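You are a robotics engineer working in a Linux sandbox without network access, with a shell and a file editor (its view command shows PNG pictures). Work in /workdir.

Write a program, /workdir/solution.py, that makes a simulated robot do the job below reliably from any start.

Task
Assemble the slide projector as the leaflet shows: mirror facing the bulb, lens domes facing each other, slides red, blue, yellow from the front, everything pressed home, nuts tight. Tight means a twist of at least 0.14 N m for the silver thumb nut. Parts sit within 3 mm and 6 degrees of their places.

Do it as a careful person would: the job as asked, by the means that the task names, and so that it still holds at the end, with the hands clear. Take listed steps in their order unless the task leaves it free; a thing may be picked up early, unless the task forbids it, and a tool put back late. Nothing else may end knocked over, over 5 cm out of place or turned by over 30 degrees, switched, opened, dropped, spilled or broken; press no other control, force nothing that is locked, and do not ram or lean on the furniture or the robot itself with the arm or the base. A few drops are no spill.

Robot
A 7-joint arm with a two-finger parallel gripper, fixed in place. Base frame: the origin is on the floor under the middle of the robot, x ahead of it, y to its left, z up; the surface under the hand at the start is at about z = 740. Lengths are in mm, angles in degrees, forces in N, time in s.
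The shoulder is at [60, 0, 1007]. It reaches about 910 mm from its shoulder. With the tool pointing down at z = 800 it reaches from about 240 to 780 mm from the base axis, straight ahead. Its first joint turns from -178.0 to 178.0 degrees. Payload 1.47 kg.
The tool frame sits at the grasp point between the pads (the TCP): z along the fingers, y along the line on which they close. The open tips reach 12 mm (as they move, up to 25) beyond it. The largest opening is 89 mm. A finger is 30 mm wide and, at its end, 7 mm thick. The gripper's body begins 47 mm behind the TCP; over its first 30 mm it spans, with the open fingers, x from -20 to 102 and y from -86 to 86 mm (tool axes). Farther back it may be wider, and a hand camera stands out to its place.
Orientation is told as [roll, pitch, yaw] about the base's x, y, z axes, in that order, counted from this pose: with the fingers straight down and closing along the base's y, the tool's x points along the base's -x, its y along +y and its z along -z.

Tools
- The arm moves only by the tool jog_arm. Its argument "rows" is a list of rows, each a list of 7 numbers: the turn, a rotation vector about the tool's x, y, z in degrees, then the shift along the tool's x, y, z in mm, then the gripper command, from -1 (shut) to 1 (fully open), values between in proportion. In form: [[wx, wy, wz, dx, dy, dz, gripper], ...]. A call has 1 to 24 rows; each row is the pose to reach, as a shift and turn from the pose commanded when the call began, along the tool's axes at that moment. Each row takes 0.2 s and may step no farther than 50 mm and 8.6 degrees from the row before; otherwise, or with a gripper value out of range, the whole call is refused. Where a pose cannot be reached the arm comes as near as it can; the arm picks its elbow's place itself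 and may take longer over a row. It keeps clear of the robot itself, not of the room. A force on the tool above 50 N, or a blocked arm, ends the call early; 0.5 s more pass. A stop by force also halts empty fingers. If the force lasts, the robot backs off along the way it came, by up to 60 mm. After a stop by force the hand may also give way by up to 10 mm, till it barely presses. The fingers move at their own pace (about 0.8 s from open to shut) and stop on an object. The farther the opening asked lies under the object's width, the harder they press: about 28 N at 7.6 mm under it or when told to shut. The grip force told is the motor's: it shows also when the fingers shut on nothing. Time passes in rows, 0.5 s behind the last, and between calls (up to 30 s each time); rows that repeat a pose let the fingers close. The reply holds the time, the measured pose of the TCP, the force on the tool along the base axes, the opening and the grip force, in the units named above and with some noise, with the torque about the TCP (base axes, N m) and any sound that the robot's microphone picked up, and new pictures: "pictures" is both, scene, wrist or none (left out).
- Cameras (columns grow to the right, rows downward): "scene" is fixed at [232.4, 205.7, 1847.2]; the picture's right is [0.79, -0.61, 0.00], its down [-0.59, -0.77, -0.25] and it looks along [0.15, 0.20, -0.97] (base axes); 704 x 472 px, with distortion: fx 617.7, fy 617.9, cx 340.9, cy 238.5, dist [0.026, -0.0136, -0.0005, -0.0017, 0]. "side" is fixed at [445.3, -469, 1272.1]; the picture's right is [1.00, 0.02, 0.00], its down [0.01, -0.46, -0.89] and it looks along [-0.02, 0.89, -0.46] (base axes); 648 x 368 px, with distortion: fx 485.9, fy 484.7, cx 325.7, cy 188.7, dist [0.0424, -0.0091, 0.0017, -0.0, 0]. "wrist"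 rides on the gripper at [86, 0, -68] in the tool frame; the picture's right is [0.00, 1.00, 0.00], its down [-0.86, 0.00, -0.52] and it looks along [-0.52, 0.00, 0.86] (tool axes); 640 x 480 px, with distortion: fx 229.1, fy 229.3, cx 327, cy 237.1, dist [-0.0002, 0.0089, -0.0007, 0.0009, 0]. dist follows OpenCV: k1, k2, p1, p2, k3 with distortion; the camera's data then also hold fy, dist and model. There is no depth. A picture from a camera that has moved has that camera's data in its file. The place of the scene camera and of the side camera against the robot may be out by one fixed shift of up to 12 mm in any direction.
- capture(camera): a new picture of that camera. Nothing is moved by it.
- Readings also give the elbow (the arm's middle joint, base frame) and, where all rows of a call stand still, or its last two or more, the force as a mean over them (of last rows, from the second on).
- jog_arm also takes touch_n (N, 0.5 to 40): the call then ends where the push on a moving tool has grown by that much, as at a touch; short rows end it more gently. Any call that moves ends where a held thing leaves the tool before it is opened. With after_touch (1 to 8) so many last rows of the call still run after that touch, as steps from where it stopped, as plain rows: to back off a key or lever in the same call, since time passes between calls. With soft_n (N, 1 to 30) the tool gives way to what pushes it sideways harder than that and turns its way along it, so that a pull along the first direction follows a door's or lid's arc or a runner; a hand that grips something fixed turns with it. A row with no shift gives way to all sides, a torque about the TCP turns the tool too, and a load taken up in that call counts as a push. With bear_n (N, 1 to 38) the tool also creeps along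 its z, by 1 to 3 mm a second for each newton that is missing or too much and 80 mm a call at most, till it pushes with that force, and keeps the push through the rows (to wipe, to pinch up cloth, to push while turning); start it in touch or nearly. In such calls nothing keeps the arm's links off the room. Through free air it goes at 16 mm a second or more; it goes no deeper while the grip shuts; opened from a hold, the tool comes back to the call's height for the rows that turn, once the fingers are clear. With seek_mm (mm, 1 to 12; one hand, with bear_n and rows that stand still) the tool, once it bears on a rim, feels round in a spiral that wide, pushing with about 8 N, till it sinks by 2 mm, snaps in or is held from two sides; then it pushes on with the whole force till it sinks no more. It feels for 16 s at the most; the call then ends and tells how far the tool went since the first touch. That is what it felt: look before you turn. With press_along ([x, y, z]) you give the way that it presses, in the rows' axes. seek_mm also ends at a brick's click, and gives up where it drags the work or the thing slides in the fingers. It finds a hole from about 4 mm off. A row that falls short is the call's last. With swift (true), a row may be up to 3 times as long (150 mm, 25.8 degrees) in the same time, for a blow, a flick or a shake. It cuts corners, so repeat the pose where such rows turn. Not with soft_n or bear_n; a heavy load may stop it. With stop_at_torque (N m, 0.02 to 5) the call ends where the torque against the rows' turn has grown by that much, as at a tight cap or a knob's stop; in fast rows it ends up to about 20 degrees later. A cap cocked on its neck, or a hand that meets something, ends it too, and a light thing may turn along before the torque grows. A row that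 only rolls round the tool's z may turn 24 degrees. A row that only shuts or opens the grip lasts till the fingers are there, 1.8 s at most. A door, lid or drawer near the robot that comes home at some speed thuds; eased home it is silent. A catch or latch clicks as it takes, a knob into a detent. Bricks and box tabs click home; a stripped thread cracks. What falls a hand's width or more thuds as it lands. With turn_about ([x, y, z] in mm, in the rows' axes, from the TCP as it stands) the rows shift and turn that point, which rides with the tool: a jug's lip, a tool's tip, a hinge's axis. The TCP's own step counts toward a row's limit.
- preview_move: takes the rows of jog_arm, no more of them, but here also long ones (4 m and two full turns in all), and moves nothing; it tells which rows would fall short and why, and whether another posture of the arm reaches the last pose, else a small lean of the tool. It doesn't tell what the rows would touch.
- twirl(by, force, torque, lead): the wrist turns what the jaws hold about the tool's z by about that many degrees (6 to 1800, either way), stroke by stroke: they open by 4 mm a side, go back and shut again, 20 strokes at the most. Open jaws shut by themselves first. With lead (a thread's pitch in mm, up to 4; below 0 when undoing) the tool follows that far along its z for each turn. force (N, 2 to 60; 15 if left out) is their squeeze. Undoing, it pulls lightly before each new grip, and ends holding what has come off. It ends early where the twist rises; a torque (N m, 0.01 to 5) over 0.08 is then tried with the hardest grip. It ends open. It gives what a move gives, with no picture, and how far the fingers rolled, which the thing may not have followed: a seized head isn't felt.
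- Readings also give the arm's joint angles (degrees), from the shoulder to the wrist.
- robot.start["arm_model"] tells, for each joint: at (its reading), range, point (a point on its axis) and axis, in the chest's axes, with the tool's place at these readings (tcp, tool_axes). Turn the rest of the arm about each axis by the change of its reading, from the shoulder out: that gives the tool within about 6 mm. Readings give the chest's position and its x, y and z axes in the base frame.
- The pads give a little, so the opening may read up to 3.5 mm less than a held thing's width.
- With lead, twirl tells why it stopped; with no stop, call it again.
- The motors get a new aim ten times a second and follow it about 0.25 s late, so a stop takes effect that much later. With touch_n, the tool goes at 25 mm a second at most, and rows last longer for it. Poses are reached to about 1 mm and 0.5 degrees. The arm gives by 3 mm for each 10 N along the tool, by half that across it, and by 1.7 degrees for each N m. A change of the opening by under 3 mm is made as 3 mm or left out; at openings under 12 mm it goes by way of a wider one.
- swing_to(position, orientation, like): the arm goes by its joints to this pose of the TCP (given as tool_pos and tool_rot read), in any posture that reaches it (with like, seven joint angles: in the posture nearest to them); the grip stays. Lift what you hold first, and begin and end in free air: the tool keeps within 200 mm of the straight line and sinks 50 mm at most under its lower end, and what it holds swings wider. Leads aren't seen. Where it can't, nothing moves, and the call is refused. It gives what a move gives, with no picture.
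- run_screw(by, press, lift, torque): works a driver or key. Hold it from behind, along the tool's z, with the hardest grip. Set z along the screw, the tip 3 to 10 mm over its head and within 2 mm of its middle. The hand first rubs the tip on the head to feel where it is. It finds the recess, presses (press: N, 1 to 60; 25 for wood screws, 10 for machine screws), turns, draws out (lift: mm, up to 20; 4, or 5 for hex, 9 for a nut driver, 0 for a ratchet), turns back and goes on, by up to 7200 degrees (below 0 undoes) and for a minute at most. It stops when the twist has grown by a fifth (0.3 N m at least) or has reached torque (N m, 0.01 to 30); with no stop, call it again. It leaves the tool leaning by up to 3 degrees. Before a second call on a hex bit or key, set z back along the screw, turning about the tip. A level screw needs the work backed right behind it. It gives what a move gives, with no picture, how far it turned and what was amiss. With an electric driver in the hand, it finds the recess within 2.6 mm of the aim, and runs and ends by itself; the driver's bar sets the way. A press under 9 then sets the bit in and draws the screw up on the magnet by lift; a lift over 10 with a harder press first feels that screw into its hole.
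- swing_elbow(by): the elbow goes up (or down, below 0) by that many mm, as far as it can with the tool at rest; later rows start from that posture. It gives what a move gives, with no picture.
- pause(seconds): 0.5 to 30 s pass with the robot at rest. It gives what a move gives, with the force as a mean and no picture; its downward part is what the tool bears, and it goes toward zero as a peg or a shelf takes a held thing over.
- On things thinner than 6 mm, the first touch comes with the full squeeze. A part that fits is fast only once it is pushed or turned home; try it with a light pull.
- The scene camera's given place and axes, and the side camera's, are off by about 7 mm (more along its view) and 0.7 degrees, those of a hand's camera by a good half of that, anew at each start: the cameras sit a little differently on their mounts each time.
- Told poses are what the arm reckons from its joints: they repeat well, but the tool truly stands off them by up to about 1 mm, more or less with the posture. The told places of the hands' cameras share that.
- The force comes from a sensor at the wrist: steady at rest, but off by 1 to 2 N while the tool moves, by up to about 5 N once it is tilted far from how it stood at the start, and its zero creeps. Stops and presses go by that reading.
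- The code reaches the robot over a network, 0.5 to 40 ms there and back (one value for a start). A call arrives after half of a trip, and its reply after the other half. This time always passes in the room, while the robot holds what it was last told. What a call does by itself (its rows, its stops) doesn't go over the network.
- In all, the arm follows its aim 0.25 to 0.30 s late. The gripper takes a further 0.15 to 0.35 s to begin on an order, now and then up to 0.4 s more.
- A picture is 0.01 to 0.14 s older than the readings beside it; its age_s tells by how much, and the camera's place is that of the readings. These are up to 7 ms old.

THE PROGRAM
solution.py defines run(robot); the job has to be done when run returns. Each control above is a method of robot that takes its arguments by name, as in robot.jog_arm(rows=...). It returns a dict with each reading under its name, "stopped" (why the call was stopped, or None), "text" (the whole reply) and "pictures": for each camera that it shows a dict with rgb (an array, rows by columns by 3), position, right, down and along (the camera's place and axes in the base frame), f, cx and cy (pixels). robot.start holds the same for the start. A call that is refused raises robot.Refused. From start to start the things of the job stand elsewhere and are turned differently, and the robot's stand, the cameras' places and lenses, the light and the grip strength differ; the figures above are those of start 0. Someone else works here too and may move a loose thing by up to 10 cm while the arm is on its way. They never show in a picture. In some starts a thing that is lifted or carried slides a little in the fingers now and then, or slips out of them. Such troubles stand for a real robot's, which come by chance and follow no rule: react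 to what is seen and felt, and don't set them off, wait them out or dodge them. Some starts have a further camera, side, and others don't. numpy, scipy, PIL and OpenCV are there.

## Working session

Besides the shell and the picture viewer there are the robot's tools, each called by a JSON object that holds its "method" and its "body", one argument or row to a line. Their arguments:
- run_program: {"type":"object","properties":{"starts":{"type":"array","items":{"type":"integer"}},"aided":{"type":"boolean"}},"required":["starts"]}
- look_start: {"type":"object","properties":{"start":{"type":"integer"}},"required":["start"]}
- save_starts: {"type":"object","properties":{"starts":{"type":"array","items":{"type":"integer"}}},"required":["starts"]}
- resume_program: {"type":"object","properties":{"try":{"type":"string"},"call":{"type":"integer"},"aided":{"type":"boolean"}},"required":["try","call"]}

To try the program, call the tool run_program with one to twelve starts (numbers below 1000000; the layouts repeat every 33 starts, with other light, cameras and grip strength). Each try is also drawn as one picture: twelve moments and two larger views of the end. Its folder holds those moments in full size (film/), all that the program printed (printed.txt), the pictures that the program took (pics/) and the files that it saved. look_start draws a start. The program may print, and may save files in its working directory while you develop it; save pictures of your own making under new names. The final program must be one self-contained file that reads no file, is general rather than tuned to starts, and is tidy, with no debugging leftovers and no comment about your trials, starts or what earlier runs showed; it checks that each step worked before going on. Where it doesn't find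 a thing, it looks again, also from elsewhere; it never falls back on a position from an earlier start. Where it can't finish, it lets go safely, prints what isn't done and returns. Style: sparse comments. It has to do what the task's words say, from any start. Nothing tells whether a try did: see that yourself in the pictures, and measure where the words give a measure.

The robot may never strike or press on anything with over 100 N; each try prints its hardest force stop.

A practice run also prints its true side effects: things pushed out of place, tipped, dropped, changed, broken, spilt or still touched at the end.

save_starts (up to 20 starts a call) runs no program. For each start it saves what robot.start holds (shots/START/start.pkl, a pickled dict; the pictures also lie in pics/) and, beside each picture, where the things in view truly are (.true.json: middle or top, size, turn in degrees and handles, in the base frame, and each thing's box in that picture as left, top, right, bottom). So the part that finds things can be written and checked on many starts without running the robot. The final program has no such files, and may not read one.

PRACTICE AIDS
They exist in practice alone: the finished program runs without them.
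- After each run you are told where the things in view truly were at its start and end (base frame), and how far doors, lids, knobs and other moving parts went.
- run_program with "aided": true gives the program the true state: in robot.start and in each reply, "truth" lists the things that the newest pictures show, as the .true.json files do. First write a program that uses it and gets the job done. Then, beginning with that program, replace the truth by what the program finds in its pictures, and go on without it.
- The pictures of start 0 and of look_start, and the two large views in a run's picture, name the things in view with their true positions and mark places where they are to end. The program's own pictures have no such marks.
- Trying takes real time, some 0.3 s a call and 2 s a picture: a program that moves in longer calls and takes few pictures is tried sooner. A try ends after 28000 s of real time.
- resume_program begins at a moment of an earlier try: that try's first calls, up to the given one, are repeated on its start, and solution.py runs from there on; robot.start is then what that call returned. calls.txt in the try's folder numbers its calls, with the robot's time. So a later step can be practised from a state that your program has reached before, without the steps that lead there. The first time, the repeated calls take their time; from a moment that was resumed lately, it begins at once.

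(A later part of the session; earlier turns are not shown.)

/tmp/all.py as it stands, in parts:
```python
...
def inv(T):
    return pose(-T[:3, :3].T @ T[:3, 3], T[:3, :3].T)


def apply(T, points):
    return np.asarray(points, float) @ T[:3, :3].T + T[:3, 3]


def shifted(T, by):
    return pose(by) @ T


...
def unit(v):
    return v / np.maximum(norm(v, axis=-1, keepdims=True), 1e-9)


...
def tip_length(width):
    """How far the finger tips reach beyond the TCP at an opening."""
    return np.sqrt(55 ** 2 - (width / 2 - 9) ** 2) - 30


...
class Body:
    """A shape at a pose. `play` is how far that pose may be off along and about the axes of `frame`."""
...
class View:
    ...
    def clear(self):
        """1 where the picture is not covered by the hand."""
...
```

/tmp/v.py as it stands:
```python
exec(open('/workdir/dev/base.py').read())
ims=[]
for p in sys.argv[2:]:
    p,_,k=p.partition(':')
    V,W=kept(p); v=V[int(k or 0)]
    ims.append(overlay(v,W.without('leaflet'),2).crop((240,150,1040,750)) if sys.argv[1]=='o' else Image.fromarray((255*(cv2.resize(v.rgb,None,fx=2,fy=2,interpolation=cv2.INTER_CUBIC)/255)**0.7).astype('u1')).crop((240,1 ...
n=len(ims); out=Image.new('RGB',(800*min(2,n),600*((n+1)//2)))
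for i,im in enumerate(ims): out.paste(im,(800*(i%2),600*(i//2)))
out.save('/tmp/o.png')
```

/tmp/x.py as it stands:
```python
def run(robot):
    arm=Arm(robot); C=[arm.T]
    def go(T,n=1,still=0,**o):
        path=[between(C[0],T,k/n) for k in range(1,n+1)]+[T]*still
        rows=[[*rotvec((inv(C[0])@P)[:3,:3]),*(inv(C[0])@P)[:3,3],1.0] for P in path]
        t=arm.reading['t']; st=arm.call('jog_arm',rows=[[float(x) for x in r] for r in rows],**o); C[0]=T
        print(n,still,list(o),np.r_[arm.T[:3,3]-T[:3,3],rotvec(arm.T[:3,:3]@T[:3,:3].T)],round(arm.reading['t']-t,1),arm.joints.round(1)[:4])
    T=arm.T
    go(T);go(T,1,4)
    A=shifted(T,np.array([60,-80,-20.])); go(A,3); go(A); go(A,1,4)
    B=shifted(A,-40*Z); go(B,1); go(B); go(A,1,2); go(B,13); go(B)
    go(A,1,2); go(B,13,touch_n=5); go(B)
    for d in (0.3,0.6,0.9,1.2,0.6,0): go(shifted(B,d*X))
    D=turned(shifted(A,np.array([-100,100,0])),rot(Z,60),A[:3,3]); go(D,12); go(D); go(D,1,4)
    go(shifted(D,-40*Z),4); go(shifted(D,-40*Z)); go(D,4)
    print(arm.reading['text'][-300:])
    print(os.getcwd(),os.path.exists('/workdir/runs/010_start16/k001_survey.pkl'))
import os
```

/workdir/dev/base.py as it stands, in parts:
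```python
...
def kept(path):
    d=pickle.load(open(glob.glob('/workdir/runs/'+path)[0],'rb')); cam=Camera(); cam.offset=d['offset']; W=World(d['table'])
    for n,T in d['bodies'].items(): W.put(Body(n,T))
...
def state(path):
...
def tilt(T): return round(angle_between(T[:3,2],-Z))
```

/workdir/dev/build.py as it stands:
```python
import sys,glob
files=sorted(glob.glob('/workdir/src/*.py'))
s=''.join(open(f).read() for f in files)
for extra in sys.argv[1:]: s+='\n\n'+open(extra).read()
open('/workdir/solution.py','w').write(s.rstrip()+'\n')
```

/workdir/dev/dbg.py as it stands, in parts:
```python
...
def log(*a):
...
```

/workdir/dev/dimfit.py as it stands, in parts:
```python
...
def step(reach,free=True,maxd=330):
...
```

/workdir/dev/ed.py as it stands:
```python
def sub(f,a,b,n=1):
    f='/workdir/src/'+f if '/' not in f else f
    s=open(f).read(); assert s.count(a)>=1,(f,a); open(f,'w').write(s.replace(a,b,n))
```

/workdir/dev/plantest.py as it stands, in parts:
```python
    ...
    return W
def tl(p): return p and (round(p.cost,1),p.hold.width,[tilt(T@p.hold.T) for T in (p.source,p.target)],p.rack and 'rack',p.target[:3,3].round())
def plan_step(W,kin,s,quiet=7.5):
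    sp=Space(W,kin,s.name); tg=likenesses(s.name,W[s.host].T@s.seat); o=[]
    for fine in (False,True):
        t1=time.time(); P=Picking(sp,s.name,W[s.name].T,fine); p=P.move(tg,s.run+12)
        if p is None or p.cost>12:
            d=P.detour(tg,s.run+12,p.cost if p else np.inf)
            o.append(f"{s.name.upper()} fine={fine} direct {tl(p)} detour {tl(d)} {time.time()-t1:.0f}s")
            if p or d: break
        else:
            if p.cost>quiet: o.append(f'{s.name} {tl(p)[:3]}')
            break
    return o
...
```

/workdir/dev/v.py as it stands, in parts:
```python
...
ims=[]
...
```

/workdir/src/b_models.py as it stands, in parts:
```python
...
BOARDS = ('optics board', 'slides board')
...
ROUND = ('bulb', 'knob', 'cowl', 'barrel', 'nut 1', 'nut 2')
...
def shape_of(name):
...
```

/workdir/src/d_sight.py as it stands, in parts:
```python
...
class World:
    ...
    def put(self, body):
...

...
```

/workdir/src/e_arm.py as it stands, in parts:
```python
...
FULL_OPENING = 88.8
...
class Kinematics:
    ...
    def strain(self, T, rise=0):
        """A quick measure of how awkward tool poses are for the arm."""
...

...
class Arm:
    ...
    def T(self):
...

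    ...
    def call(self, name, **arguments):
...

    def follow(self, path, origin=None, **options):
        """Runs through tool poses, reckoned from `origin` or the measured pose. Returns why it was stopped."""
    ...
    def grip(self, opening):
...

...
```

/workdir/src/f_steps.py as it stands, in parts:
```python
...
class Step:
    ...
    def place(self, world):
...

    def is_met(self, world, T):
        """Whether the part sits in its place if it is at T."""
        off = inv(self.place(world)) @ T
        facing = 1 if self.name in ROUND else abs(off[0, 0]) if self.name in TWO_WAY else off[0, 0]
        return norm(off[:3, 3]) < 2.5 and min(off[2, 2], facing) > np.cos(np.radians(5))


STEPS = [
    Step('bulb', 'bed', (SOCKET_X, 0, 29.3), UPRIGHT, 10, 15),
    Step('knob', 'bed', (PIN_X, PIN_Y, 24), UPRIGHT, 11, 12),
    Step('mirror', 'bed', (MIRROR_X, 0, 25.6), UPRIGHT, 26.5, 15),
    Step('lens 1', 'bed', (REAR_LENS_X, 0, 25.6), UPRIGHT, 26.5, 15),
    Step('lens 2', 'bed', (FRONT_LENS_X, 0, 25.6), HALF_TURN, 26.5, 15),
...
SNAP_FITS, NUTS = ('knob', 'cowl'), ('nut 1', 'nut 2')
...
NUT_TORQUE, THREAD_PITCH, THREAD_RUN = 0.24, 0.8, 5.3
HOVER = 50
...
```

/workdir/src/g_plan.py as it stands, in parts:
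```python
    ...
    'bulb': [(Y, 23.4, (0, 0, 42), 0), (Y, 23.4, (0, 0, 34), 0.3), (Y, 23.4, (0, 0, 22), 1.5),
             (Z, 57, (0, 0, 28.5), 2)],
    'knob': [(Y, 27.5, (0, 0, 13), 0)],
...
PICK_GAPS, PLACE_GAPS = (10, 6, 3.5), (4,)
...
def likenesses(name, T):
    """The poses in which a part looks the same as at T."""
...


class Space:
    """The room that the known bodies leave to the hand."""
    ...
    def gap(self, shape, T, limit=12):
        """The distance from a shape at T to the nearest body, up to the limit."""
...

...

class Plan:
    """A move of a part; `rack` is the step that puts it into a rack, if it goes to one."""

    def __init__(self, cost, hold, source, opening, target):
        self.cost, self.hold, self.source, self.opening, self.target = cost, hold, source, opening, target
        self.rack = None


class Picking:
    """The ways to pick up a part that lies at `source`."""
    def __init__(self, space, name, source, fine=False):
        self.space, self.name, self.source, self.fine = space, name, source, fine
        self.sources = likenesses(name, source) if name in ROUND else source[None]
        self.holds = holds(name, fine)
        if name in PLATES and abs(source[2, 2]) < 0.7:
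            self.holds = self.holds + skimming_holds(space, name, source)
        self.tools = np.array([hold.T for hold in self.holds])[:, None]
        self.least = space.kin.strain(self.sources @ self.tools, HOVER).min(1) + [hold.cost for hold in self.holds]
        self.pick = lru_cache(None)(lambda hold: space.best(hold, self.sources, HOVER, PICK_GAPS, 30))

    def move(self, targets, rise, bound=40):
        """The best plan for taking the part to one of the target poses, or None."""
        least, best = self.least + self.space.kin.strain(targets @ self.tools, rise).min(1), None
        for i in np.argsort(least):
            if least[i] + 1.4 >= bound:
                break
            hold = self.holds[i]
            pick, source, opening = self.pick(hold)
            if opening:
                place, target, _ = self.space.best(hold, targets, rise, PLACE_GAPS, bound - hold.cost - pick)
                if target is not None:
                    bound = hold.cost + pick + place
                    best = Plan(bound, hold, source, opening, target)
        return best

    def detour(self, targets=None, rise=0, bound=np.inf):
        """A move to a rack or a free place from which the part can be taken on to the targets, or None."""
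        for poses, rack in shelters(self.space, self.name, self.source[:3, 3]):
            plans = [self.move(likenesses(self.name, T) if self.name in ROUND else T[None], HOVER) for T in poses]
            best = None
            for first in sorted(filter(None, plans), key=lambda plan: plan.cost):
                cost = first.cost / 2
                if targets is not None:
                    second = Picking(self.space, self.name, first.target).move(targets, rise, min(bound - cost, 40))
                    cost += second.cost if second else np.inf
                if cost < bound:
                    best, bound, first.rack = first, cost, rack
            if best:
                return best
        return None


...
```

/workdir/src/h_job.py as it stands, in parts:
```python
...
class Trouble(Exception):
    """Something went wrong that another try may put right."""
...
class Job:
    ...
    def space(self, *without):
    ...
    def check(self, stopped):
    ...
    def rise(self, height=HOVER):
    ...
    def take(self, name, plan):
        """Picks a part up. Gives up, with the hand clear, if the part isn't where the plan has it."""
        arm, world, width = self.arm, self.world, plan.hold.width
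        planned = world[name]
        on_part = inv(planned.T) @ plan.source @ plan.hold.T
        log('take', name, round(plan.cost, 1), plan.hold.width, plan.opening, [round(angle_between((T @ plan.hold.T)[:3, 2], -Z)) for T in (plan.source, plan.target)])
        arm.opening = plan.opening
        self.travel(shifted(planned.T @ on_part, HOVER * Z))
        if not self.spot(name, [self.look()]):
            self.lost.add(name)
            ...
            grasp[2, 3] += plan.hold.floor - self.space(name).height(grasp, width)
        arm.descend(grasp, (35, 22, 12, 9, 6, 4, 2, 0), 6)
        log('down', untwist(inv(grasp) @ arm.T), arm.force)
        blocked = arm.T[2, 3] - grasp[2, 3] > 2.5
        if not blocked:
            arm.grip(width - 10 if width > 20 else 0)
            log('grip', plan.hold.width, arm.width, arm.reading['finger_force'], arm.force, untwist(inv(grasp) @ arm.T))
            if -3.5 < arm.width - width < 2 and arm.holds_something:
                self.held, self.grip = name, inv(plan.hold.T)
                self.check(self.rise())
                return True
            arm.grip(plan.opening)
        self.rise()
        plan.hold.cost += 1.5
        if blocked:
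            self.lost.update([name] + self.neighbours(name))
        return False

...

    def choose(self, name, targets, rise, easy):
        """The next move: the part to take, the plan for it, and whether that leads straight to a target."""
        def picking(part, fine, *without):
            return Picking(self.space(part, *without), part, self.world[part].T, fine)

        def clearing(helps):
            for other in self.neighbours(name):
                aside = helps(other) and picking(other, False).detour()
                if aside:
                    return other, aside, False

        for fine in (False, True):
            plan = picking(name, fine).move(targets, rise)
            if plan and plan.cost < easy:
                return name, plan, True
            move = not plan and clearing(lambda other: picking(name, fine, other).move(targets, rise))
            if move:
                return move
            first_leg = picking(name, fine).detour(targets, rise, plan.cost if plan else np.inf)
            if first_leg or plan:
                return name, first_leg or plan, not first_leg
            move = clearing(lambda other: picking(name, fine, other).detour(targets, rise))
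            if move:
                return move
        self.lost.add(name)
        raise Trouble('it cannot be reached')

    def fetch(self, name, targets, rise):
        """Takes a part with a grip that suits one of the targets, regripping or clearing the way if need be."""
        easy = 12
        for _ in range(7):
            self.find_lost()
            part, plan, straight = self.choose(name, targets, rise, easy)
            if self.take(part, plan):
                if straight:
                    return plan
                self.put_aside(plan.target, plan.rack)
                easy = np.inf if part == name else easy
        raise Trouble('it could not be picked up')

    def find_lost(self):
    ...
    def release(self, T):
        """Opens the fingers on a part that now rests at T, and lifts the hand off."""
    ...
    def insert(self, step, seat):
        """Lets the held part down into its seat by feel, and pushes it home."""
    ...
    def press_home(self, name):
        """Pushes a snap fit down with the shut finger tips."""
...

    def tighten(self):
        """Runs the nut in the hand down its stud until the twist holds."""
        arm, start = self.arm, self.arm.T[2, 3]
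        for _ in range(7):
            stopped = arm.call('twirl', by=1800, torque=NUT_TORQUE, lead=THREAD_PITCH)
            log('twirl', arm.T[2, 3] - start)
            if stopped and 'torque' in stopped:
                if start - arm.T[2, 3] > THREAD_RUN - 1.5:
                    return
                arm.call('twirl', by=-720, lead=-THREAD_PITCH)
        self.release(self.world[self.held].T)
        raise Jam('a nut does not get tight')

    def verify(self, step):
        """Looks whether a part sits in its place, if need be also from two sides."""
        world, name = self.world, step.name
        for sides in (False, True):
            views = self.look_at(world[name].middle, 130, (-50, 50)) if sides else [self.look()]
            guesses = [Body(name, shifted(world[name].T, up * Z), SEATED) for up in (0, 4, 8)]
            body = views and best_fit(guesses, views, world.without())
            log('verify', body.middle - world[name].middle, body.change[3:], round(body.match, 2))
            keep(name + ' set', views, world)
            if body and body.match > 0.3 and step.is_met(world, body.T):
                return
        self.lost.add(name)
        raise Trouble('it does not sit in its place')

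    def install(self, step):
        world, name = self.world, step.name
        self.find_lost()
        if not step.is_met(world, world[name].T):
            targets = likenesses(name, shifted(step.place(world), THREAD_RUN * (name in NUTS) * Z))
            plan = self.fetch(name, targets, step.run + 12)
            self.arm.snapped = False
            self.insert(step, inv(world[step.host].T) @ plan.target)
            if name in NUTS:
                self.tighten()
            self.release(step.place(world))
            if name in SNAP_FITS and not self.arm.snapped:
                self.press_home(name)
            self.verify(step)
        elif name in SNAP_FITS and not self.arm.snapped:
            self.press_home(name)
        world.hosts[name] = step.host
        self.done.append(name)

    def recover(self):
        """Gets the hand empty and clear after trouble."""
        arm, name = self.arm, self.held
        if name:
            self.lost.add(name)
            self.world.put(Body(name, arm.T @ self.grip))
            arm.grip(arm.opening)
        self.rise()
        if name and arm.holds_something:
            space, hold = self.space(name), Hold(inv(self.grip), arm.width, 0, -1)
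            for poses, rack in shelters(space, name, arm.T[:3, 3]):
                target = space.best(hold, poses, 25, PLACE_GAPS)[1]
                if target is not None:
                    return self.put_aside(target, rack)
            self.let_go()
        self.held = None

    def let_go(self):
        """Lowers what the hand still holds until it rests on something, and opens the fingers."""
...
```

```bash
cd /workdir; for s in 33 35 40; do echo "--- $s"; sed -n '/== nut 1/,/== carrier/p' runs/017_start$s/log.txt | grep -v -E "travel|stops so far" | cut -c1-200 | head -48; done
```

```text
--- 33
[252] == nut 1
[252] take nut 1 4.2 21.6 41.6 [0, 0]
[254] spot nut 1 [ 0.49 -0.18  0.   -0.05  0.08 -0.  ] [1.09 0.5 ]
[258] down [-0.2  -0.01  0.07 -0.05 -0.01  0.15] [0.2 0.1 0.3]
[259] grip 21.6 22.1 26.5 [0.1 0.3 0.6] [-0.1  -0.   -0.13 -0.05 -0.01 -0.35]
[262] in hand [ 0.27 -0.01 -0.04  0.01 -0.47  0.  ] 0.49
[262] aim [ 0.09 -0.   -0.05] 0.41 321
[266] depth [-0.05  0.28  1.73] [0.  0.  0.5]
[266] depth [-0.05  0.28  1.73] [0.  0.  0.5]
[267] pressed [-0.05  0.28  1.73] [-1.7 -1.5  4.9]
[269]    >> None ['fingers rolled: 1070.0', 'strokes: 7']
[269] twirl -3.900000000000091
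[270]    >> None ['fingers rolled: 900.0', 'strokes: 6']
[270] twirl -6.600000000000023
[271]    >> the twist at the wrist rose to the torque asked for ['fingers rolled: 205.0', 'strokes: 5', 'stopped: the twist at the wrist rose to the torque asked for']
[271] twirl -7.2000000000000455
[274] verify [-0.54  0.32  0.48] [0.13 0.92 0.01] 0.58
[274] == nut 2
[274] take nut 2 4.2 21.6 41.6 [2, 0]
[276] spot nut 2 [-0.03  0.09  0.03  0.12  0.1   0.14] [0.81 0.49]
[280] down [ 0.29 -0.27 -0.48  0.1   0.05 -0.26] [0.2 0.5 0.2]
[281] grip 21.6 22.1 26.2 [0.1 0.  0.2] [ 0.22 -0.19 -0.38  0.    0.05 -0.26]
[284] in hand [ 0.47 -0.04 -0.07  0.03 -1.84  0.  ] 0.47
[284] aim [0.05 0.05 0.02] 0.51 274
[288] depth [0.08 0.07 0.84] [-0.1  0.2  0.4]
[288] depth [0.08 0.07 0.84] [-0.1  0.2  0.4]
[289] pressed [ 0.08 -0.03  0.84] [-2.3 -1.9  5.4]
[291]    >> None ['fingers rolled: 1090.0', 'strokes: 7']
[291] twirl -2.8999999999999773
[292]    >> None ['fingers rolled: 880.0', 'strokes: 6']
[292] twirl -5.199999999999932
[293]    >> the twist at the wrist rose to the torque asked for ['fingers rolled: 205.0', 'strokes: 5', 'stopped: the twist at the wrist rose to the torque asked for']
[293] twirl -5.599999999999909
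[296] verify [ 0.05 -0.07  0.33] [0.5  0.89 0.  ] 0.59
[296] == carrier
--- 35
[256] == nut 1
[256] take nut 1 4.2 21.6 41.6 [0, 0]
[258] spot nut 1 [ 0.24 -0.21  0.01 -0.02  0.12 -0.03] [1.18 0.49]
[262] down [ 0.33  0.11  0.24 -0.11 -0.06  0.15] [ 0.1 -0.2 -0.4]
[263] grip 21.6 21.5 25.6 [ 0.2 -0.1 -0.1] [ 0.24  0.1   0.54 -0.11 -0.06  0.15]
[266] in hand [-0.13  0.01 -0.1  -0.01 -1.   -0.  ] 0.41
[266] aim [ 0.21 -0.09  0.  ] 0.59 246
[270] depth [-0.39 -0.13  0.17] [ 0.2  0.  -0.3]
[270] depth [-0.39 -0.13  0.17] [ 0.2  0.  -0.3]
[271] pressed [-0.39 -0.13  0.17] [-1.5 -2.1  4.6]
[273]    >> None ['fingers rolled: 1080.0', 'strokes: 7']
[273] twirl -3.2000000000000455
[274]    >> None ['fingers rolled: 900.0', 'strokes: 6']
[274] twirl -5.5
[275]    >> the twist at the wrist rose to the torque asked for ['fingers rolled: 189.0', 'strokes: 4', 'stopped: the twist at the wrist rose to the torque asked for']
[275] twirl -6.2999999999999545
[278] verify [-0.25 -0.44  0.3 ] [-0.23  0.84 -0.  ] 0.57
[278] == nut 2
[278] take nut 2 5.4 21.6 41.6 [15, 15]
[280] spot nut 2 [ 0.48 -0.37  0.01 -0.08  0.09  0.01] [1.02 0.53]
[284] down [ 0.01 -0.26 -0.13  0.16 -0.09 -0.15] [-0.6 -0.1 -0.5]
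[285] grip 21.6 21.5 25.6 [ 0.2 -1.2 -0.5] [ 0.19  0.16 -0.29 -0.04  0.01 -0.15]
[288] in hand [-0.36  0.05 -0.18 -0.04 -0.19 -0.02] 0.54
[288] aim [-0.44 -0.6   0.  ] 0.49 301
[292] depth [ 0.48 -0.01  1.42] [0.1 0.1 0.4]
[292] depth [ 0.48 -0.01  1.42] [0.1 0.1 0.4]
[293] pressed [0.48 0.09 1.42] [-1.4 -1.7  4.4]
[295]    >> the grip shut on nothing ['fingers rolled: 252.0', 'strokes: 3', 'stopped: the grip shut on nothing']
[295] twirl 3.8999999999999773
[296]    >> the jaws are shut, and hold nothing ['fingers rolled: 0.0', 'strokes: 0', 'stopped: the jaws are shut, and hold nothing']
[296] twirl 4.0
[297]    >> the jaws are shut, and hold nothing ['fingers rolled: 0.0', 'strokes: 0', 'stopped: the jaws are shut, and hold nothing']
[297] twirl 4.0
[298]    >> the jaws are shut, and hold nothing ['fingers rolled: 0.0', 'strokes: 0', 'stopped: the jaws are shut, and hold nothing']
[298] twirl 4.0
[299]    >> the jaws are shut, and hold nothing ['fingers rolled: 0.0', 'strokes: 0', 'stopped: the jaws are shut, and hold nothing']
[299] twirl 4.0
[300]    >> the jaws are shut, and hold nothing ['fingers rolled: 0.0', 'strokes: 0', 'stopped: the jaws are shut, and hold nothing']
[300] twirl 4.0
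[301]    >> the jaws are shut, and hold nothing ['fingers rolled: 0.0', 'strokes: 0', 'stopped: the jaws are shut, and hold nothing']
[301] twirl 4.0
[303] STOP Traceback (most recent call last):
  File "solution.py", line 1980, in run
    job.work()
    ~~~~~~~~^^
  File "solution.py", line 1954, in work
    self.install(step)
    ~~~~~~~~~~~~^^^^^^
--- 40
[301] == nut 1
[301] take nut 1 4.2 21.6 41.6 [1, 0]
[303] spot nut 1 [-0.13 -0.25  0.01 -0.03  0.09 -0.05] [0.94 0.53]
[307] down [ 0.06  0.64  0.02 -0.29  0.1   0.02] [ 0.4  0.2 -0.3]
[308] grip 21.6 21.6 25.9 [ 0.3  0.3 -0.2] [ 0.06  0.64  0.02 -0.29  0.1   0.02]
[311] in hand [-0.02  0.05 -0.03 -0.05 -0.78 -0.  ] 0.37
[311] aim [-1.3  -0.43  0.07] 0.47 325
[315] depth [-0.45 -0.17  0.44] [-0.2 -0.4 -0.5]
[315] depth [-0.45 -0.17  0.44] [-0.2 -0.4 -0.5]
[316] pressed [-0.55 -0.17  0.44] [-1.6 -2.5  4.2]
[318]    >> None ['fingers rolled: 1050.0', 'strokes: 7']
[318] twirl -1.3999999999999773
[319]    >> None ['fingers rolled: 910.0', 'strokes: 6']
[319] twirl -2.5
[320]    >> the twist at the wrist rose to the torque asked for ['fingers rolled: 218.0', 'strokes: 5', 'stopped: the twist at the wrist rose to the torque asked for']
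[320] twirl -2.7000000000000455
[321]    >> None ['fingers rolled: -720.0', 'strokes: 7']
[322]    >> the twist at the wrist rose to the torque asked for ['fingers rolled: 687.0', 'strokes: 6', 'stopped: the twist at the wrist rose to the torque asked for']
[322] twirl -3.1000000000000227
[323]    >> None ['fingers rolled: -720.0', 'strokes: 6']
[324]    >> None ['fingers rolled: 754.0', 'strokes: 7']
[324] twirl -2.6000000000000227
[325]    >> the twist at the wrist rose to the torque asked for ['fingers rolled: 42.0', 'strokes: 2', 'stopped: the twist at the wrist rose to the torque asked for']
[325] twirl -2.6000000000000227
[326]    >> None ['fingers rolled: -720.0', 'strokes: 6']
[327]    >> the twist at the wrist rose to the torque asked for ['fingers rolled: 697.0', 'strokes: 7', 'stopped: the twist at the wrist rose to the torque asked for']
[327] twirl -2.300000000000068
[328]    >> None ['fingers rolled: -720.0', 'strokes: 6']
[330] STOP Traceback (most recent call last):
  File "solution.py", line 1980, in run
    job.work()
    ~~~~~~~~^^
  File "solution.py", line 1954, in work
    self.install(step)
    ~~~~~~~~~~~~^^^^^^
  File "solution.py", line 1910, in install
    self.tighten()
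    ~~~~~~~~~~~~^^
  File "solution.py", line 1885, in tighten
    raise Jam('a nut does not get tight')
<run_path>.Jam: a nut does not get tight
```

```bash
cd /workdir && grep -v -E "travel|stops so far" runs/017_start46/log.txt | cut -c1-170 | sed -n '2,36p'; for s in 33 35 40; do echo "--- $s"; grep -E "TROUBLE|aside|find|press |top " runs/017_start$s/log.txt | cut -c1-140; done
```

```text
[21] found house [2.35 0.66] [ 78.32 774.64 795.23] 5.3
[21] found barrel [0.97 0.48] [686.54 271.6  771.61] 76.7
[21] found carrier [1.06 0.51] [555.09 271.09 770.13] 0.2
[21] found cowl [1.88 0.76] [147.79 550.8  759.35] 1.0
[21] found bulb [1.34 0.5 ] [ 69.19 483.1  762.76] 90.7
[21] found knob [0.71 0.36] [726.78 165.96 757.99] 0.0
[21] found nut 1 [1.11 0.63] [548.37  73.21 754.49] 1.7
[21] found nut 2 [0.71 0.61] [584.72  34.48 754.37] 0.6
[21] camera [-1.03  0.18 -2.45 -0.31  0.45 -0.2 ]
[21] == bulb
[21] TROUBLE it cannot be reached
[28] find bulb [1.74 0.4 ] [ 67.96 482.78 763.78] [-1.   -0.   -0.02]
[34] find close bulb [1.87 0.41] [ 68.5  482.98 762.71] [-1.   -0.    0.01]
[34] spot bulb [ 0.17 -0.07 -0.01  0.05 -0.03 -0.06] [1.84 0.4 ]
[34] TROUBLE it cannot be reached
[40] find bulb [1.72 0.42] [ 68.32 483.21 763.78] [-1.   -0.    0.02]
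[46] find close bulb [1.88 0.4 ] [ 68.63 482.97 762.52] [-1.   -0.    0.02]
[46] spot bulb [ 0.17 -0.08 -0.02 -0.06  0.03  0.16] [1.85 0.39]
[46] TROUBLE it cannot be reached
[52] find bulb [1.73 0.41] [ 68.3  483.12 762.62] [-1.   -0.    0.02]
[58] find close bulb [1.87 0.4 ] [ 68.58 482.94 762.72] [-1.   -0.01  0.01]
[58] spot bulb [ 0.19 -0.09  0.01 -0.04  0.02  0.09] [1.88 0.38]
[58] TROUBLE it cannot be reached
[65] find bulb [1.72 0.41] [ 68.21 483.06 762.77] [-1.   -0.    0.01]
[71] find close bulb [1.84 0.41] [ 68.52 482.8  762.77] [-1.   -0.    0.01]
[71] spot bulb [ 0.22 -0.14  0.   -0.01  0.    0.07] [1.81 0.39]
[71] TROUBLE it cannot be reached
[71] STOP Traceback (most recent call last):
  File "solution.py", line 1980, in run
    job.work()
    ~~~~~~~~^^
  File "solution.py", line 1960, in work
    raise Jam(problem)
<run_path>.Jam: bulb: it cannot be reached

--- 33
[65] press 20 [-0.02  0.42  1.21] [-8.7 -6.  20.2]
[66] press 30 [-0.22 -0.08  0.31] [-10.8  -7.1  29.5]
[67] top 0.6074568223083361
[156] aside house [265.12 684.86 749.  ] None
[211] press 20 [0.05 1.5  0.02] [-4.4 -6.  20.1]
[212] top 0.01808846153869581
--- 35
[65] press 20 [ 0.54  1.42 -0.24] [-4.1 -7.4 19.3]
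[66] top -0.2443633068503459
[96] aside house [504.86 295.02 740.  ] None
[211] press 20 [ 0.06  0.79 -0.29] [-9.3 -6.8 19.8]
[212] press 30 [-0.54  0.49 -1.29] [-11.4  -8.4  29.5]
[213] top -1.7946189998334603
--- 40
[49] aside knob [339.9 400.1 740. ] None
[82] press 20 [-0.73  1.96  1.34] [-7.3 -7.9 20.4]
[83] press 30 [-0.83  2.06  1.14] [ -8.5 -10.3  29.8]
[84] press 38 [-0.93  1.96  1.04] [ -9.9 -12.   38.4]
[85] press 38 [-1.13  1.46  0.54] [-7.6 -8.8 37.7]
[86] top 0.3375525390167695
[176] find house [2.26 0.62] [446.25 827.04 787.64] [0. 0. 1.]
[182] find close house [2.48 0.67] [446.28 827.17 787.79] [0. 0. 1.]
[190] aside house [279.92 730.06 749.  ] None
[242] press 20 [2.04 1.69 2.16] [-3.8 -3.9 19.8]
[243] press 30 [1.84 0.99 1.36] [-7.3 -6.5 30.8]
[244] top 1.2575340415529581
[254] aside barrel [324.9 445.1 764.9] None
```

```bash
cd /workdir && ls runs/017_start46/ | head -20; python3 dev/v.py o '017_start46/k003*:0' '017_start46/k003*:1'; cat > /tmp/t.py <<'E'
exec(open('/workdir/dev/plantest.py').read().split("if __name__")[0])
V,W=kept('017_start46/k003*'); _,kin=state('017_start46/state_bulb.pkl')
B=inv(W['optics board'].T)@W['bulb'].T; print(B.round(2))
for wo in ((),('filter',)):
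  sp=Space(W,kin,'bulb',*wo)
  for fine in (False,True):
    P=Picking(sp,'bulb',W['bulb'].T,fine)
    r=[(round(h.cost+P.pick(h)[0],1),h.width,P.pick(h)[2],tilt(P.pick(h)[1]@h.T),apply(h.T,(0,0,tip_length(h.width))).round().tolist()) for h in P.holds if P.pick(h)[2]]
    print(wo,fine,len(r),sorted(r)[:3])
E
python3 /tmp/t.py | sed 's/np.float64//g'
```

```text
calls.txt
film
film.png
k001_survey.pkl
k002_find_bulb.pkl
k003_bulb.pkl
k004_find_bulb.pkl
k005_bulb.pkl
k006_find_bulb.pkl
k007_bulb.pkl
k008_find_bulb.pkl
k009_bulb.pkl
log.txt
pics
printed.txt
solution.py
state_bulb.pkl
[[   0.     -0.95   -0.32   88.88]
 [   0.01   -0.32    0.95 -127.28]
 [  -1.     -0.01    0.01   22.41]
 [   0.      0.      0.      1.  ]]
() False 0 []
() True 0 []
('filter',) False 4 [((5.7), 57, 64.0, 1, [-6.0, 0.0, 28.0]), ((5.7), 57, 64.0, 1, [-3.0, 0.0, 28.0]), ((5.8), 57, 64.0, 15, [-6.0, 0.0, 28.0])]
('filter',) True 4 [((5.7), 57, 64.0, 1, [-6.0, 0.0, 28.0]), ((5.7), 57, 64.0, 1, [-3.0, 0.0, 28.0]), ((5.8), 57, 64.0, 15, [-6.0, 0.0, 28.0])]
```

View /tmp/o.png

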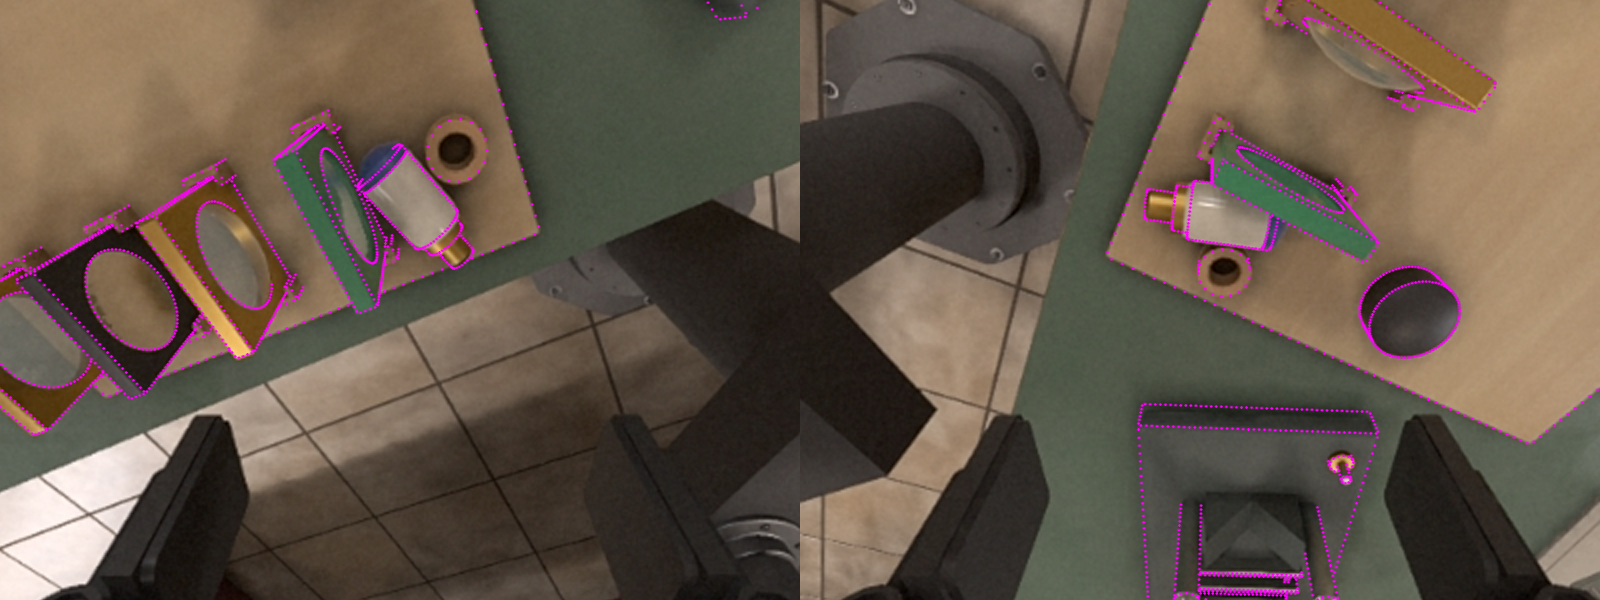

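```bash
cd /workdir && sed -n '/== house/,/== cowl/p' runs/017_start40/log.txt | grep -v -E "travel|stops so far" | cut -c1-170 | head -14; grep -n -i "snap" runs/017_start{33,35,40}/log.txt | cut -c1-150
python3 - <<'E'
import sys; sys.path.insert(0,'dev')
from ed import sub
sub('src/g_plan.py','''             (Z, 57, (0, 0, 28.5), 2)],''','''             (Z, 57, (0, 0, 28.5), 2), (Y, 12, (0, 0, -5), 3)],''')
sub('src/g_plan.py','''class Plan:
''','''class Goal:
    """Poses that a part may be taken to, the height from which it comes down, and whether the tool must be plumb."""

    def __init__(self, poses, rise=HOVER, plumb=False):
        self.poses, self.rise, self.plumb = poses, rise, plumb


class Plan:
''')
sub('src/g_plan.py','''    def move(self, targets, rise, bound=40):
        """The best plan for taking the part to one of the target poses, or None."""
        least, best = self.least + self.space.kin.strain(targets @ self.tools, rise).min(1), None
''','''    def move(self, goal, bound=40):
        """The best plan for taking the part to a goal, or None."""
        least, best = self.least + self.space.kin.strain(goal.poses @ self.tools, goal.rise).min(1), None
        least[goal.plumb & (self.tools[:, 0, 2, 2] > -0.999)] = np.inf
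''')
sub('src/g_plan.py',"self.space.best(hold, targets, rise, PLACE_GAPS,","self.space.best(hold, goal.poses, goal.rise, PLACE_GAPS,")
sub('src/g_plan.py','''    def detour(self, targets=None, rise=0, bound=np.inf):
        """A move to a rack or a free place from which the part can be taken on to the targets, or None."""
''','''    def detour(self, goal=None, bound=np.inf):
        """A move to a rack or a free place from which the part can be taken on to the goal, or None."""
''')
sub('src/g_plan.py',"[self.move(likenesses(self.name, T) if self.name in ROUND else T[None], HOVER) for T in poses]","[self.move(Goal(likenesses(self.name, T) if self.name in ROUND else T[None])) for T in poses]")
sub('src/g_plan.py',"if targets is not None:","if goal:")
sub('src/g_plan.py',".move(targets, rise, min(bound - cost, 40))",".move(goal, min(bound - cost, 40))")
sub('src/g_plan.py',"self.space, self.name, self.source, self.fine = space, name, source, fine","self.space, self.name, self.source = space, name, source")
s=open('src/h_job.py').read()
s=s.replace("targets, rise, plan.cost","goal, plan.cost").replace("(targets, rise)","(goal)").replace("name, targets, rise","name, goal")
open('src/h_job.py','w').write(s)
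sub('src/h_job.py',"leads straight to a target.","leads straight to the goal.")
sub('src/h_job.py',"suits one of the targets,","suits the goal,")
sub('src/h_job.py','''        """Picks a part up. Gives up''','''        """Grips a part. Gives up''')
sub('src/h_job.py','''                self.held, self.grip = name, inv(plan.hold.T)
                self.check(self.rise())
''','''                self.held, self.grip = name, inv(plan.hold.T)
''')
sub('src/h_job.py','''            if self.take(part, plan):
''','''            if self.take(part, plan):
                self.check(self.rise())
''')
sub('src/h_job.py','''        def picking(part, fine, *without):
            return Picking(self.space(part, *without), part, self.world[part].T, fine)

''','''        picking = self.picking

''')
sub('src/h_job.py','''    def choose(self''','''    def picking(self, name, fine=False, *without):
        return Picking(self.space(name, *without), name, self.world[name].T, fine)

    def choose(self''')
sub('src/h_job.py',"picking(other, False).detour()","picking(other).detour()")
s=open('src/h_job.py').read()
a,b=s.index("    def tighten(self)"),s.index("    def verify(self")
s=s[:a]+'''    def tighten(self, step, height):
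        """Runs the nut in the hand down its stud until the twist holds; it backs off if that comes too early."""
        arm, goal = self.arm, step.place(self.world)
        self.world.put(Body(step.name, goal))
        self.held, final = None, shifted(arm.T, -height * Z)
        for _ in range(8):
            stopped = arm.call('twirl', by=1800, torque=NUT_TORQUE, lead=THREAD_PITCH) or ''
            height -= arm.reading['fingers rolled'] / 360 * THREAD_PITCH
            log('twirl', arm.T[:3, 3] - final[:3, 3], height)
            arm.opening = max(arm.width, shape_of(step.name).size[0] + 8)
            if 'nothing' in stopped:
                break
            if 'torque' in stopped:
                if height < 2:
                    self.rise()
                    return
                arm.call('twirl', by=-360, lead=-THREAD_PITCH)
                height += THREAD_PITCH
            elif abs(arm.T[2, 3] - final[2, 3] - max(height, 0)) > 1.5:
                arm.move(shifted(final, max(height, 0) * Z))
        self.lost.add(step.name)
        raise Trouble('it does not get tight')

'''+s[b:]
a,b=s.index("    def install(self"),s.index("    def recover(self")
s=s[:a]+'''    def install(self, step):
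        world, name, nut = self.world, step.name, step.name in NUTS
        self.find_lost()
        height = THREAD_RUN * nut
        if not step.is_met(world, world[name].T, height):
            plan = self.fetch(name, Goal(likenesses(name, shifted(step.place(world), height * Z)), step.run + 12, nut))
            self.arm.snapped = False
            self.insert(step, inv(world[step.host].T) @ plan.target)
            if not nut:
                self.release(step.place(world))
        elif nut:
            height = world[name].T[2, 3] - step.place(world)[2, 3]
            plan = self.picking(name).move(Goal(likenesses(name, world[name].T), 0, True))
            if not (plan and self.take(name, plan)):
                raise Trouble('it could not be gripped')
        if nut:
            self.tighten(step, height)
        if name in SNAP_FITS and not self.arm.snapped:
            self.press_home(name)
        self.verify(step)
        world.hosts[name] = step.host
        self.done.append(name)

'''+s[b:]
open('src/h_job.py','w').write(s)
sub('src/f_steps.py','''    def is_met(self, world, T):
        """Whether the part sits in its place if it is at T."""
        off = inv(self.place(world)) @ T
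''','''    def is_met(self, world, T, above=0):
        """Whether a part at T sits in its place, or up to some way above it."""
        off = inv(self.place(world)) @ T
        off[2, 3] -= np.clip(off[2, 3], 0, above)
''')
s=open('dev/plantest.py').read()
s=s.replace("tg=likenesses(s.name,W[s.host].T@s.seat)","tg=Goal(likenesses(s.name,shifted(s.place(W),5.3*(s.name in NUTS)*Z)),s.run+12,s.name in NUTS)").replace("P.move(tg,s.run+12)","P.move(tg)").replace("P.detour(tg,s.run+12,","P.detour(tg,").replace("(round(p.cost,1),","(round(float(p.cost),1),").replace("p.target[:3,3].round())","p.target[:3,3].round().tolist())")
open('dev/plantest.py','w').write(s)
E
python3 dev/plantest.py 017_start46/state_bulb.pkl 017_start35/state_nut_2.pkl; grep -n "twirl" -A12 runs/017_start40/calls.txt | head -5; grep -rn "fingers rolled" --include=*.py . | grep -v "^./src\|solution" | head -3
```

```text
[170] == house
[170] take house 8.2 76.5 88.8 [40, 45]
[172] spot house [ 0.03  0.78  0.    0.   -0.    0.9 ] [-1.06  0.03]
[172] spot house [-0.33 -0.08  0.   -0.01 -0.01 -1.04] [-0.71  0.03]
[176] find house [2.26 0.62] [446.25 827.04 787.64] [0. 0. 1.]
[182] find close house [2.48 0.67] [446.28 827.17 787.79] [0. 0. 1.]
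[182] spot house [ 0.04  0.13  0.05 -0.05 -0.03  0.02] [2.43 0.7 ]
[182] take house 17.0 76.5 88.8 [60, 60]
[184] spot house [ 0.46  0.7   0.29  0.3  -0.06  0.05] [-0.36  0.77]
[188] down [-0.52  0.25  0.13  0.1   0.03  0.17] [ 0.6  0.  -0.6]
[189] grip 76.5 76.9 26.2 [ 0.  -0.1 -0.7] [-0.48  0.19  0.2   0.11  0.13  0.21]
[190] aside house [279.92 730.06 749.  ] None
[192] in hand [ 0.85  0.22 -0.45 -0.29 -0.24 -0.03] 0.78
[198] take house 5.2 76.5 88.8 [30, 30]
runs/017_start33/log.txt:48:[66]    >> None ['heard: snap']
runs/017_start33/log.txt:139:[211]    >> None ['heard: snap']
runs/017_start35/log.txt:47:[65]    >> None ['heard: snap']
runs/017_start35/log.txt:137:[212]    >> None ['heard: snap']
runs/017_start40/log.txt:59:[85]    >> None ['heard: snap']
runs/017_start40/log.txt:163:[243]    >> None ['heard: snap']
017_start46/state_bulb.pkl 26s BULB fine=False direct None detour (6.8, 12, [1, 0], None, [324.0, 195.0, 752.0]) 7s
017_start35/state_nut_2.pkl 1s 
318:318 692.0 s twirl
319:319 752.7 s twirl
320:320 795.2 s twirl
321:321 867.5 s twirl
322:322 916.0 s twirl
```

```bash
cd /workdir && echo "resume('017_start35/state_nut_2.pkl', 1)" > /tmp/x.py && python3 dev/build.py dev/dbg.py /tmp/x.py && (nohup python3 dev/plantest.py $(seq 0 32) > /tmp/plan.txt 2>&1 &) ; sed -n '277,280p' runs/017_start35/calls.txt
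```

```text
277 675.3 s jog_arm
278 676.0 s jog_arm
279 680.2 s jog_arm
280 681.0 s jog_arm
```

{"method": "resume_program", "body": {
  "try": "runs/017_start35",
  "call": 278
}}

```text
start 35: the program ran to its end; ended at 867 s after 23 calls; force stops 0; side effects: none; picture: runs/018_start35/film.png
truly, at the start (base frame, mm): projector bed middle [556.0, 467.0, 788.0], turned 165.0 degrees; black-framed mirror middle [231.0, 671.0, 779.0], turned -46.0 degrees; condenser lens middle [199.0, 705.0, 779.0], turned -46.0 degrees; condenser lens middle [268.0, 633.0, 779.0], turned -46.0 degrees; green heat filter middle [300.0, 599.0, 779.0], turned -46.0 degrees; red lamp house middle [266.0, 808.0, 797.0], turned 43.0 degrees; cream slide carrier middle [714.0, 311.0, 770.0], turned -45.0 degrees; red glass slide middle [643.0, 191.0, 774.0], turned -45.0 degrees; blue glass slide middle [672.0, 163.0, 774.0], turned -45.0 degrees; yellow glass slide middle [615.0, 219.0, 774.0], turned -45.0 degrees; black lens barrel middle [858.0, 328.0, 765.0], turned -42.0 degrees; brass strap middle [742.0, 205.0, 761.0], turned -45.0 degrees; projector bulb middle [333.0, 565.0, 780.0], turned -46.0 degrees; black chimney cowl middle [370.0, 604.0, 759.0], turned 51.0 degrees; cream tilt knob middle [829.0, 97.0, 754.0], turned -161.0 degrees; silver thumb nut middle [730.0, 119.0, 755.0], turned 62.0 degrees
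truly, at the end (base frame, mm): projector bed middle [556.0, 466.0, 788.0], turned 165.0 degrees; black-framed mirror middle [690.0, 430.0, 796.0], turned 165.0 degrees; condenser lens middle [620.0, 449.0, 796.0], turned 165.0 degrees; condenser lens middle [572.0, 462.0, 796.0], turned -15.0 degrees; green heat filter middle [596.0, 456.0, 796.0], turned 165.0 degrees; red lamp house middle [630.0, 447.0, 808.0], turned 165.0 degrees; cream slide carrier middle [715.0, 317.0, 770.0], turned -44.0 degrees; red glass slide middle [646.0, 195.0, 774.0], turned -44.0 degrees; blue glass slide middle [675.0, 168.0, 774.0], turned -44.0 degrees; yellow glass slide middle [617.0, 223.0, 774.0], turned -44.0 degrees; black lens barrel middle [458.0, 493.0, 796.0], turned 165.0 degrees; brass strap middle [466.0, 492.0, 821.0], turned -15.0 degrees; projector bulb middle [657.0, 439.0, 798.0], turned -161.0 degrees; black chimney cowl middle [657.0, 440.0, 856.0], turned 80.0 degrees; cream tilt knob middle [434.0, 551.0, 773.0], turned -101.0 degrees; silver thumb nut middle [456.0, 456.0, 831.0], turned 96.0 degrees
The projector is assembled.
```

```bash
cd /workdir && cut -c1-170 runs/018_start35/log.txt; cat /tmp/plan.txt | cut -c1-330
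```

```text
[278] == nut 2
[278] take nut 2 6.2 21.6 41.6 [0, 0]
[279] travel 16 [-0.25  1.3  -0.36 -0.   -0.1   0.31] [10. 64. -9. 42.  8. 75. 48.]
[280] spot nut 2 [ 0.53 -0.5   0.02 -0.01  0.04  0.  ] [0.97 0.5 ]
[284] down [ 0.24  0.29 -0.44  0.04 -0.08  0.21] [-0.1  0.  -0.5]
[285] grip 21.6 21.5 24.9 [-1.8 -2.7  1.2] [ 1.55  1.8  -1.44 -0.16  0.02 -0.29]
[287] travel 20 [ 2.28 -0.98  2.04 -0.4   0.09  0.17] [47. 47.  9. 64. -7. 70. 11.]
[288] in hand [ 0.11  0.04  0.3  -0.06  2.79  0.  ] 0.48
[288] aim [-0.16 -0.48 -0.01] 0.52 302
[292] depth [-0.1   0.12  1.27] [ 0.3  0.  -0.2]
[292] depth [-0.1   0.12  1.27] [ 0.3  0.  -0.2]
[293] pressed [-0.1   0.12  1.27] [-1.5 -2.4  5.2]
[295]    >> None ['fingers rolled: 1060.0', 'strokes: 7']
[295] twirl [1.4 0.8 3.1] 2.944444444444444
[296]    >> None ['fingers rolled: 900.0', 'strokes: 6']
[296] twirl [1.6 0.6 0.8] 0.9444444444444442
[297]    >> the twist at the wrist rose to the torque asked for ['fingers rolled: 217.0', 'strokes: 4', 'stopped: the twist at the wrist rose to the torque asked for']
[297] twirl [1.3 1.  0.1] 0.462222222222222
[299] verify [-0.03  0.51  0.29] [-0.73  0.58 -0.  ] 0.58
[300] travel 10 [ 0.21  0.45 -0.46 -0.08  0.   -0.03] [ 25. -14.  13. 139.   8.  19.  -6.]
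0 20s HOUSE fine=False direct None detour (12.9, 34, [28, 30], None, [-110.0, 580.0, 740.0]) 6s
1 5s house (8.8, 76.5, [27, 30]), BARREL fine=False direct None detour (3.9, 50.5, [21, 15], None, [655.0, -65.0, 765.0]) 1s
2 7s LENS 1 fine=False direct None detour (5.5, 7.8, [15, 15], 'rack', [231.0, 671.0, 749.0]) 2s, HOUSE fine=False direct None detour (8.9, 76.5, [30, 30], None, [25.0, 565.0, 740.0]) 0s, barrel (8.6, 68, [45, 0])
3 6s house (7.9, 34, [15, 15])
4 7s 
5 6s 
6 4s bulb (10.8, 23.4, [30, 60])
7 6s knob (11.8, 27.5, [45, 45]), house (8.2, 76.5, [27, 30]), BARREL fine=False direct None detour (10.7, 46.6, [33, 30], None, [565.0, 25.0, 765.0]) 2s
8 5s 
9 6s 
10 4s house (8.9, 34, [15, 15])
11 4s bulb (10.4, 23.4, [30, 60]), house (11.3, 34, [30, 30]), cowl (8.5, 41, [30, 30])
12 5s bulb (9.8, 23.4, [45, 45])
13 11s BULB fine=False direct None detour (6.5, 57, [0, 0], None, [-10.0, 371.0, 752.0]) 7s
14 5s 
15 4s 
16 4s 
17 5s 
18 4s 
19 5s bulb (11.2, 23.4, [45, 45])
20 3s bulb (10.4, 23.4, [30, 60]), knob (8.1, 27.5, [20, 45])
21 3s 
22 4s 
23 5s 
24 4s HOUSE fine=False direct (16.1, 34, [45, 45], None, [443.0, 565.0, 760.0]) detour (10.4, 34, [30, 30], None, [-80.0, 505.0, 740.0]) 0s
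25 7s 
26 9s BULB fine=False direct (14.2, 23.4, [33, 60], None, [338.0, 334.0, 769.0]) detour (4.7, 23.4, [0, 0], None, [145.0, 386.0, 752.0]) 6s, house (10.8, 34, [30, 30])
27 5s HOUSE fine=False direct None detour (8.7, 76.5, [29, 30], None, [-125.0, 505.0, 740.0]) 1s
28 6s 
29 5s 
30 5s bulb (10.5, 23.4, [30, 60])
31 4s bulb (10.4, 23.4, [30, 60]), knob (8.0, 27.5, [17, 45])
32 5s 
```

```bash
cd /workdir && cat > dev/drop.py <<'E'
DROP = {s.name for s in STEPS}
_rng = np.random.default_rng(int(time.time() * 1000) % 100000)
_insert = Job.insert
def insert(self, step, seat):
    arm = self.arm
    if step.host not in BOARDS and step.name in DROP:
        DROP.discard(step.name)
        way = unit((self.world['bed'].middle - arm.T[:3, 3]) * (1, 1, 0))
        by = way * _rng.choice([0, 0, 15, 40]) + Z * _rng.choice([0, 0, 25])
        T = shifted(arm.T, by)
        if self.space(step.name).gap(shape_of(step.name), T @ self.grip) > 3:
            arm.move(T)
        closed = arm.opening
        arm.grip(min(arm.width + 5, FULL_OPENING)); arm.follow([arm.T] * 3); arm.grip(closed)
        log('DEV DROP', step.name, by)
        raise Trouble('dropped')
    return _insert(self, step, seat)
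Job.insert = insert
Job.tighten = lambda self, step, height: self.release(shifted(step.place(self.world), 5.3 * Z))
_verify = Job.verify
Job.verify = lambda self, step: step.name in NUTS or _verify(self, step)
_work = Job.work
def work(self):
    todo = list(STEPS)
    for s in todo:
        STEPS[:] = [s]
        try:
            _work(self)
        except Jam as j:
            log('JAM', j)
            try: self.recover()
            except Exception as e: log('recover failed', e); self.let_go()
            self.lost.clear()
    STEPS[:] = todo
Job.work = work
E
cat > dev/lg.sh <<'E'
#!/bin/bash
# usage: lg.sh run pattern
grep -E "${2:-==|TROUBLE|JAM|STOP|DROP|aside|find|>> (stop|the)}" /workdir/runs/$1/log.txt | grep -v -E "stops so far|torque asked" | sed -E 's/ +/ /g' | cut -c1-${3:-150}
E
chmod +x dev/lg.sh; python3 dev/build.py dev/dbg.py dev/drop.py
```

```text
(no output)
```

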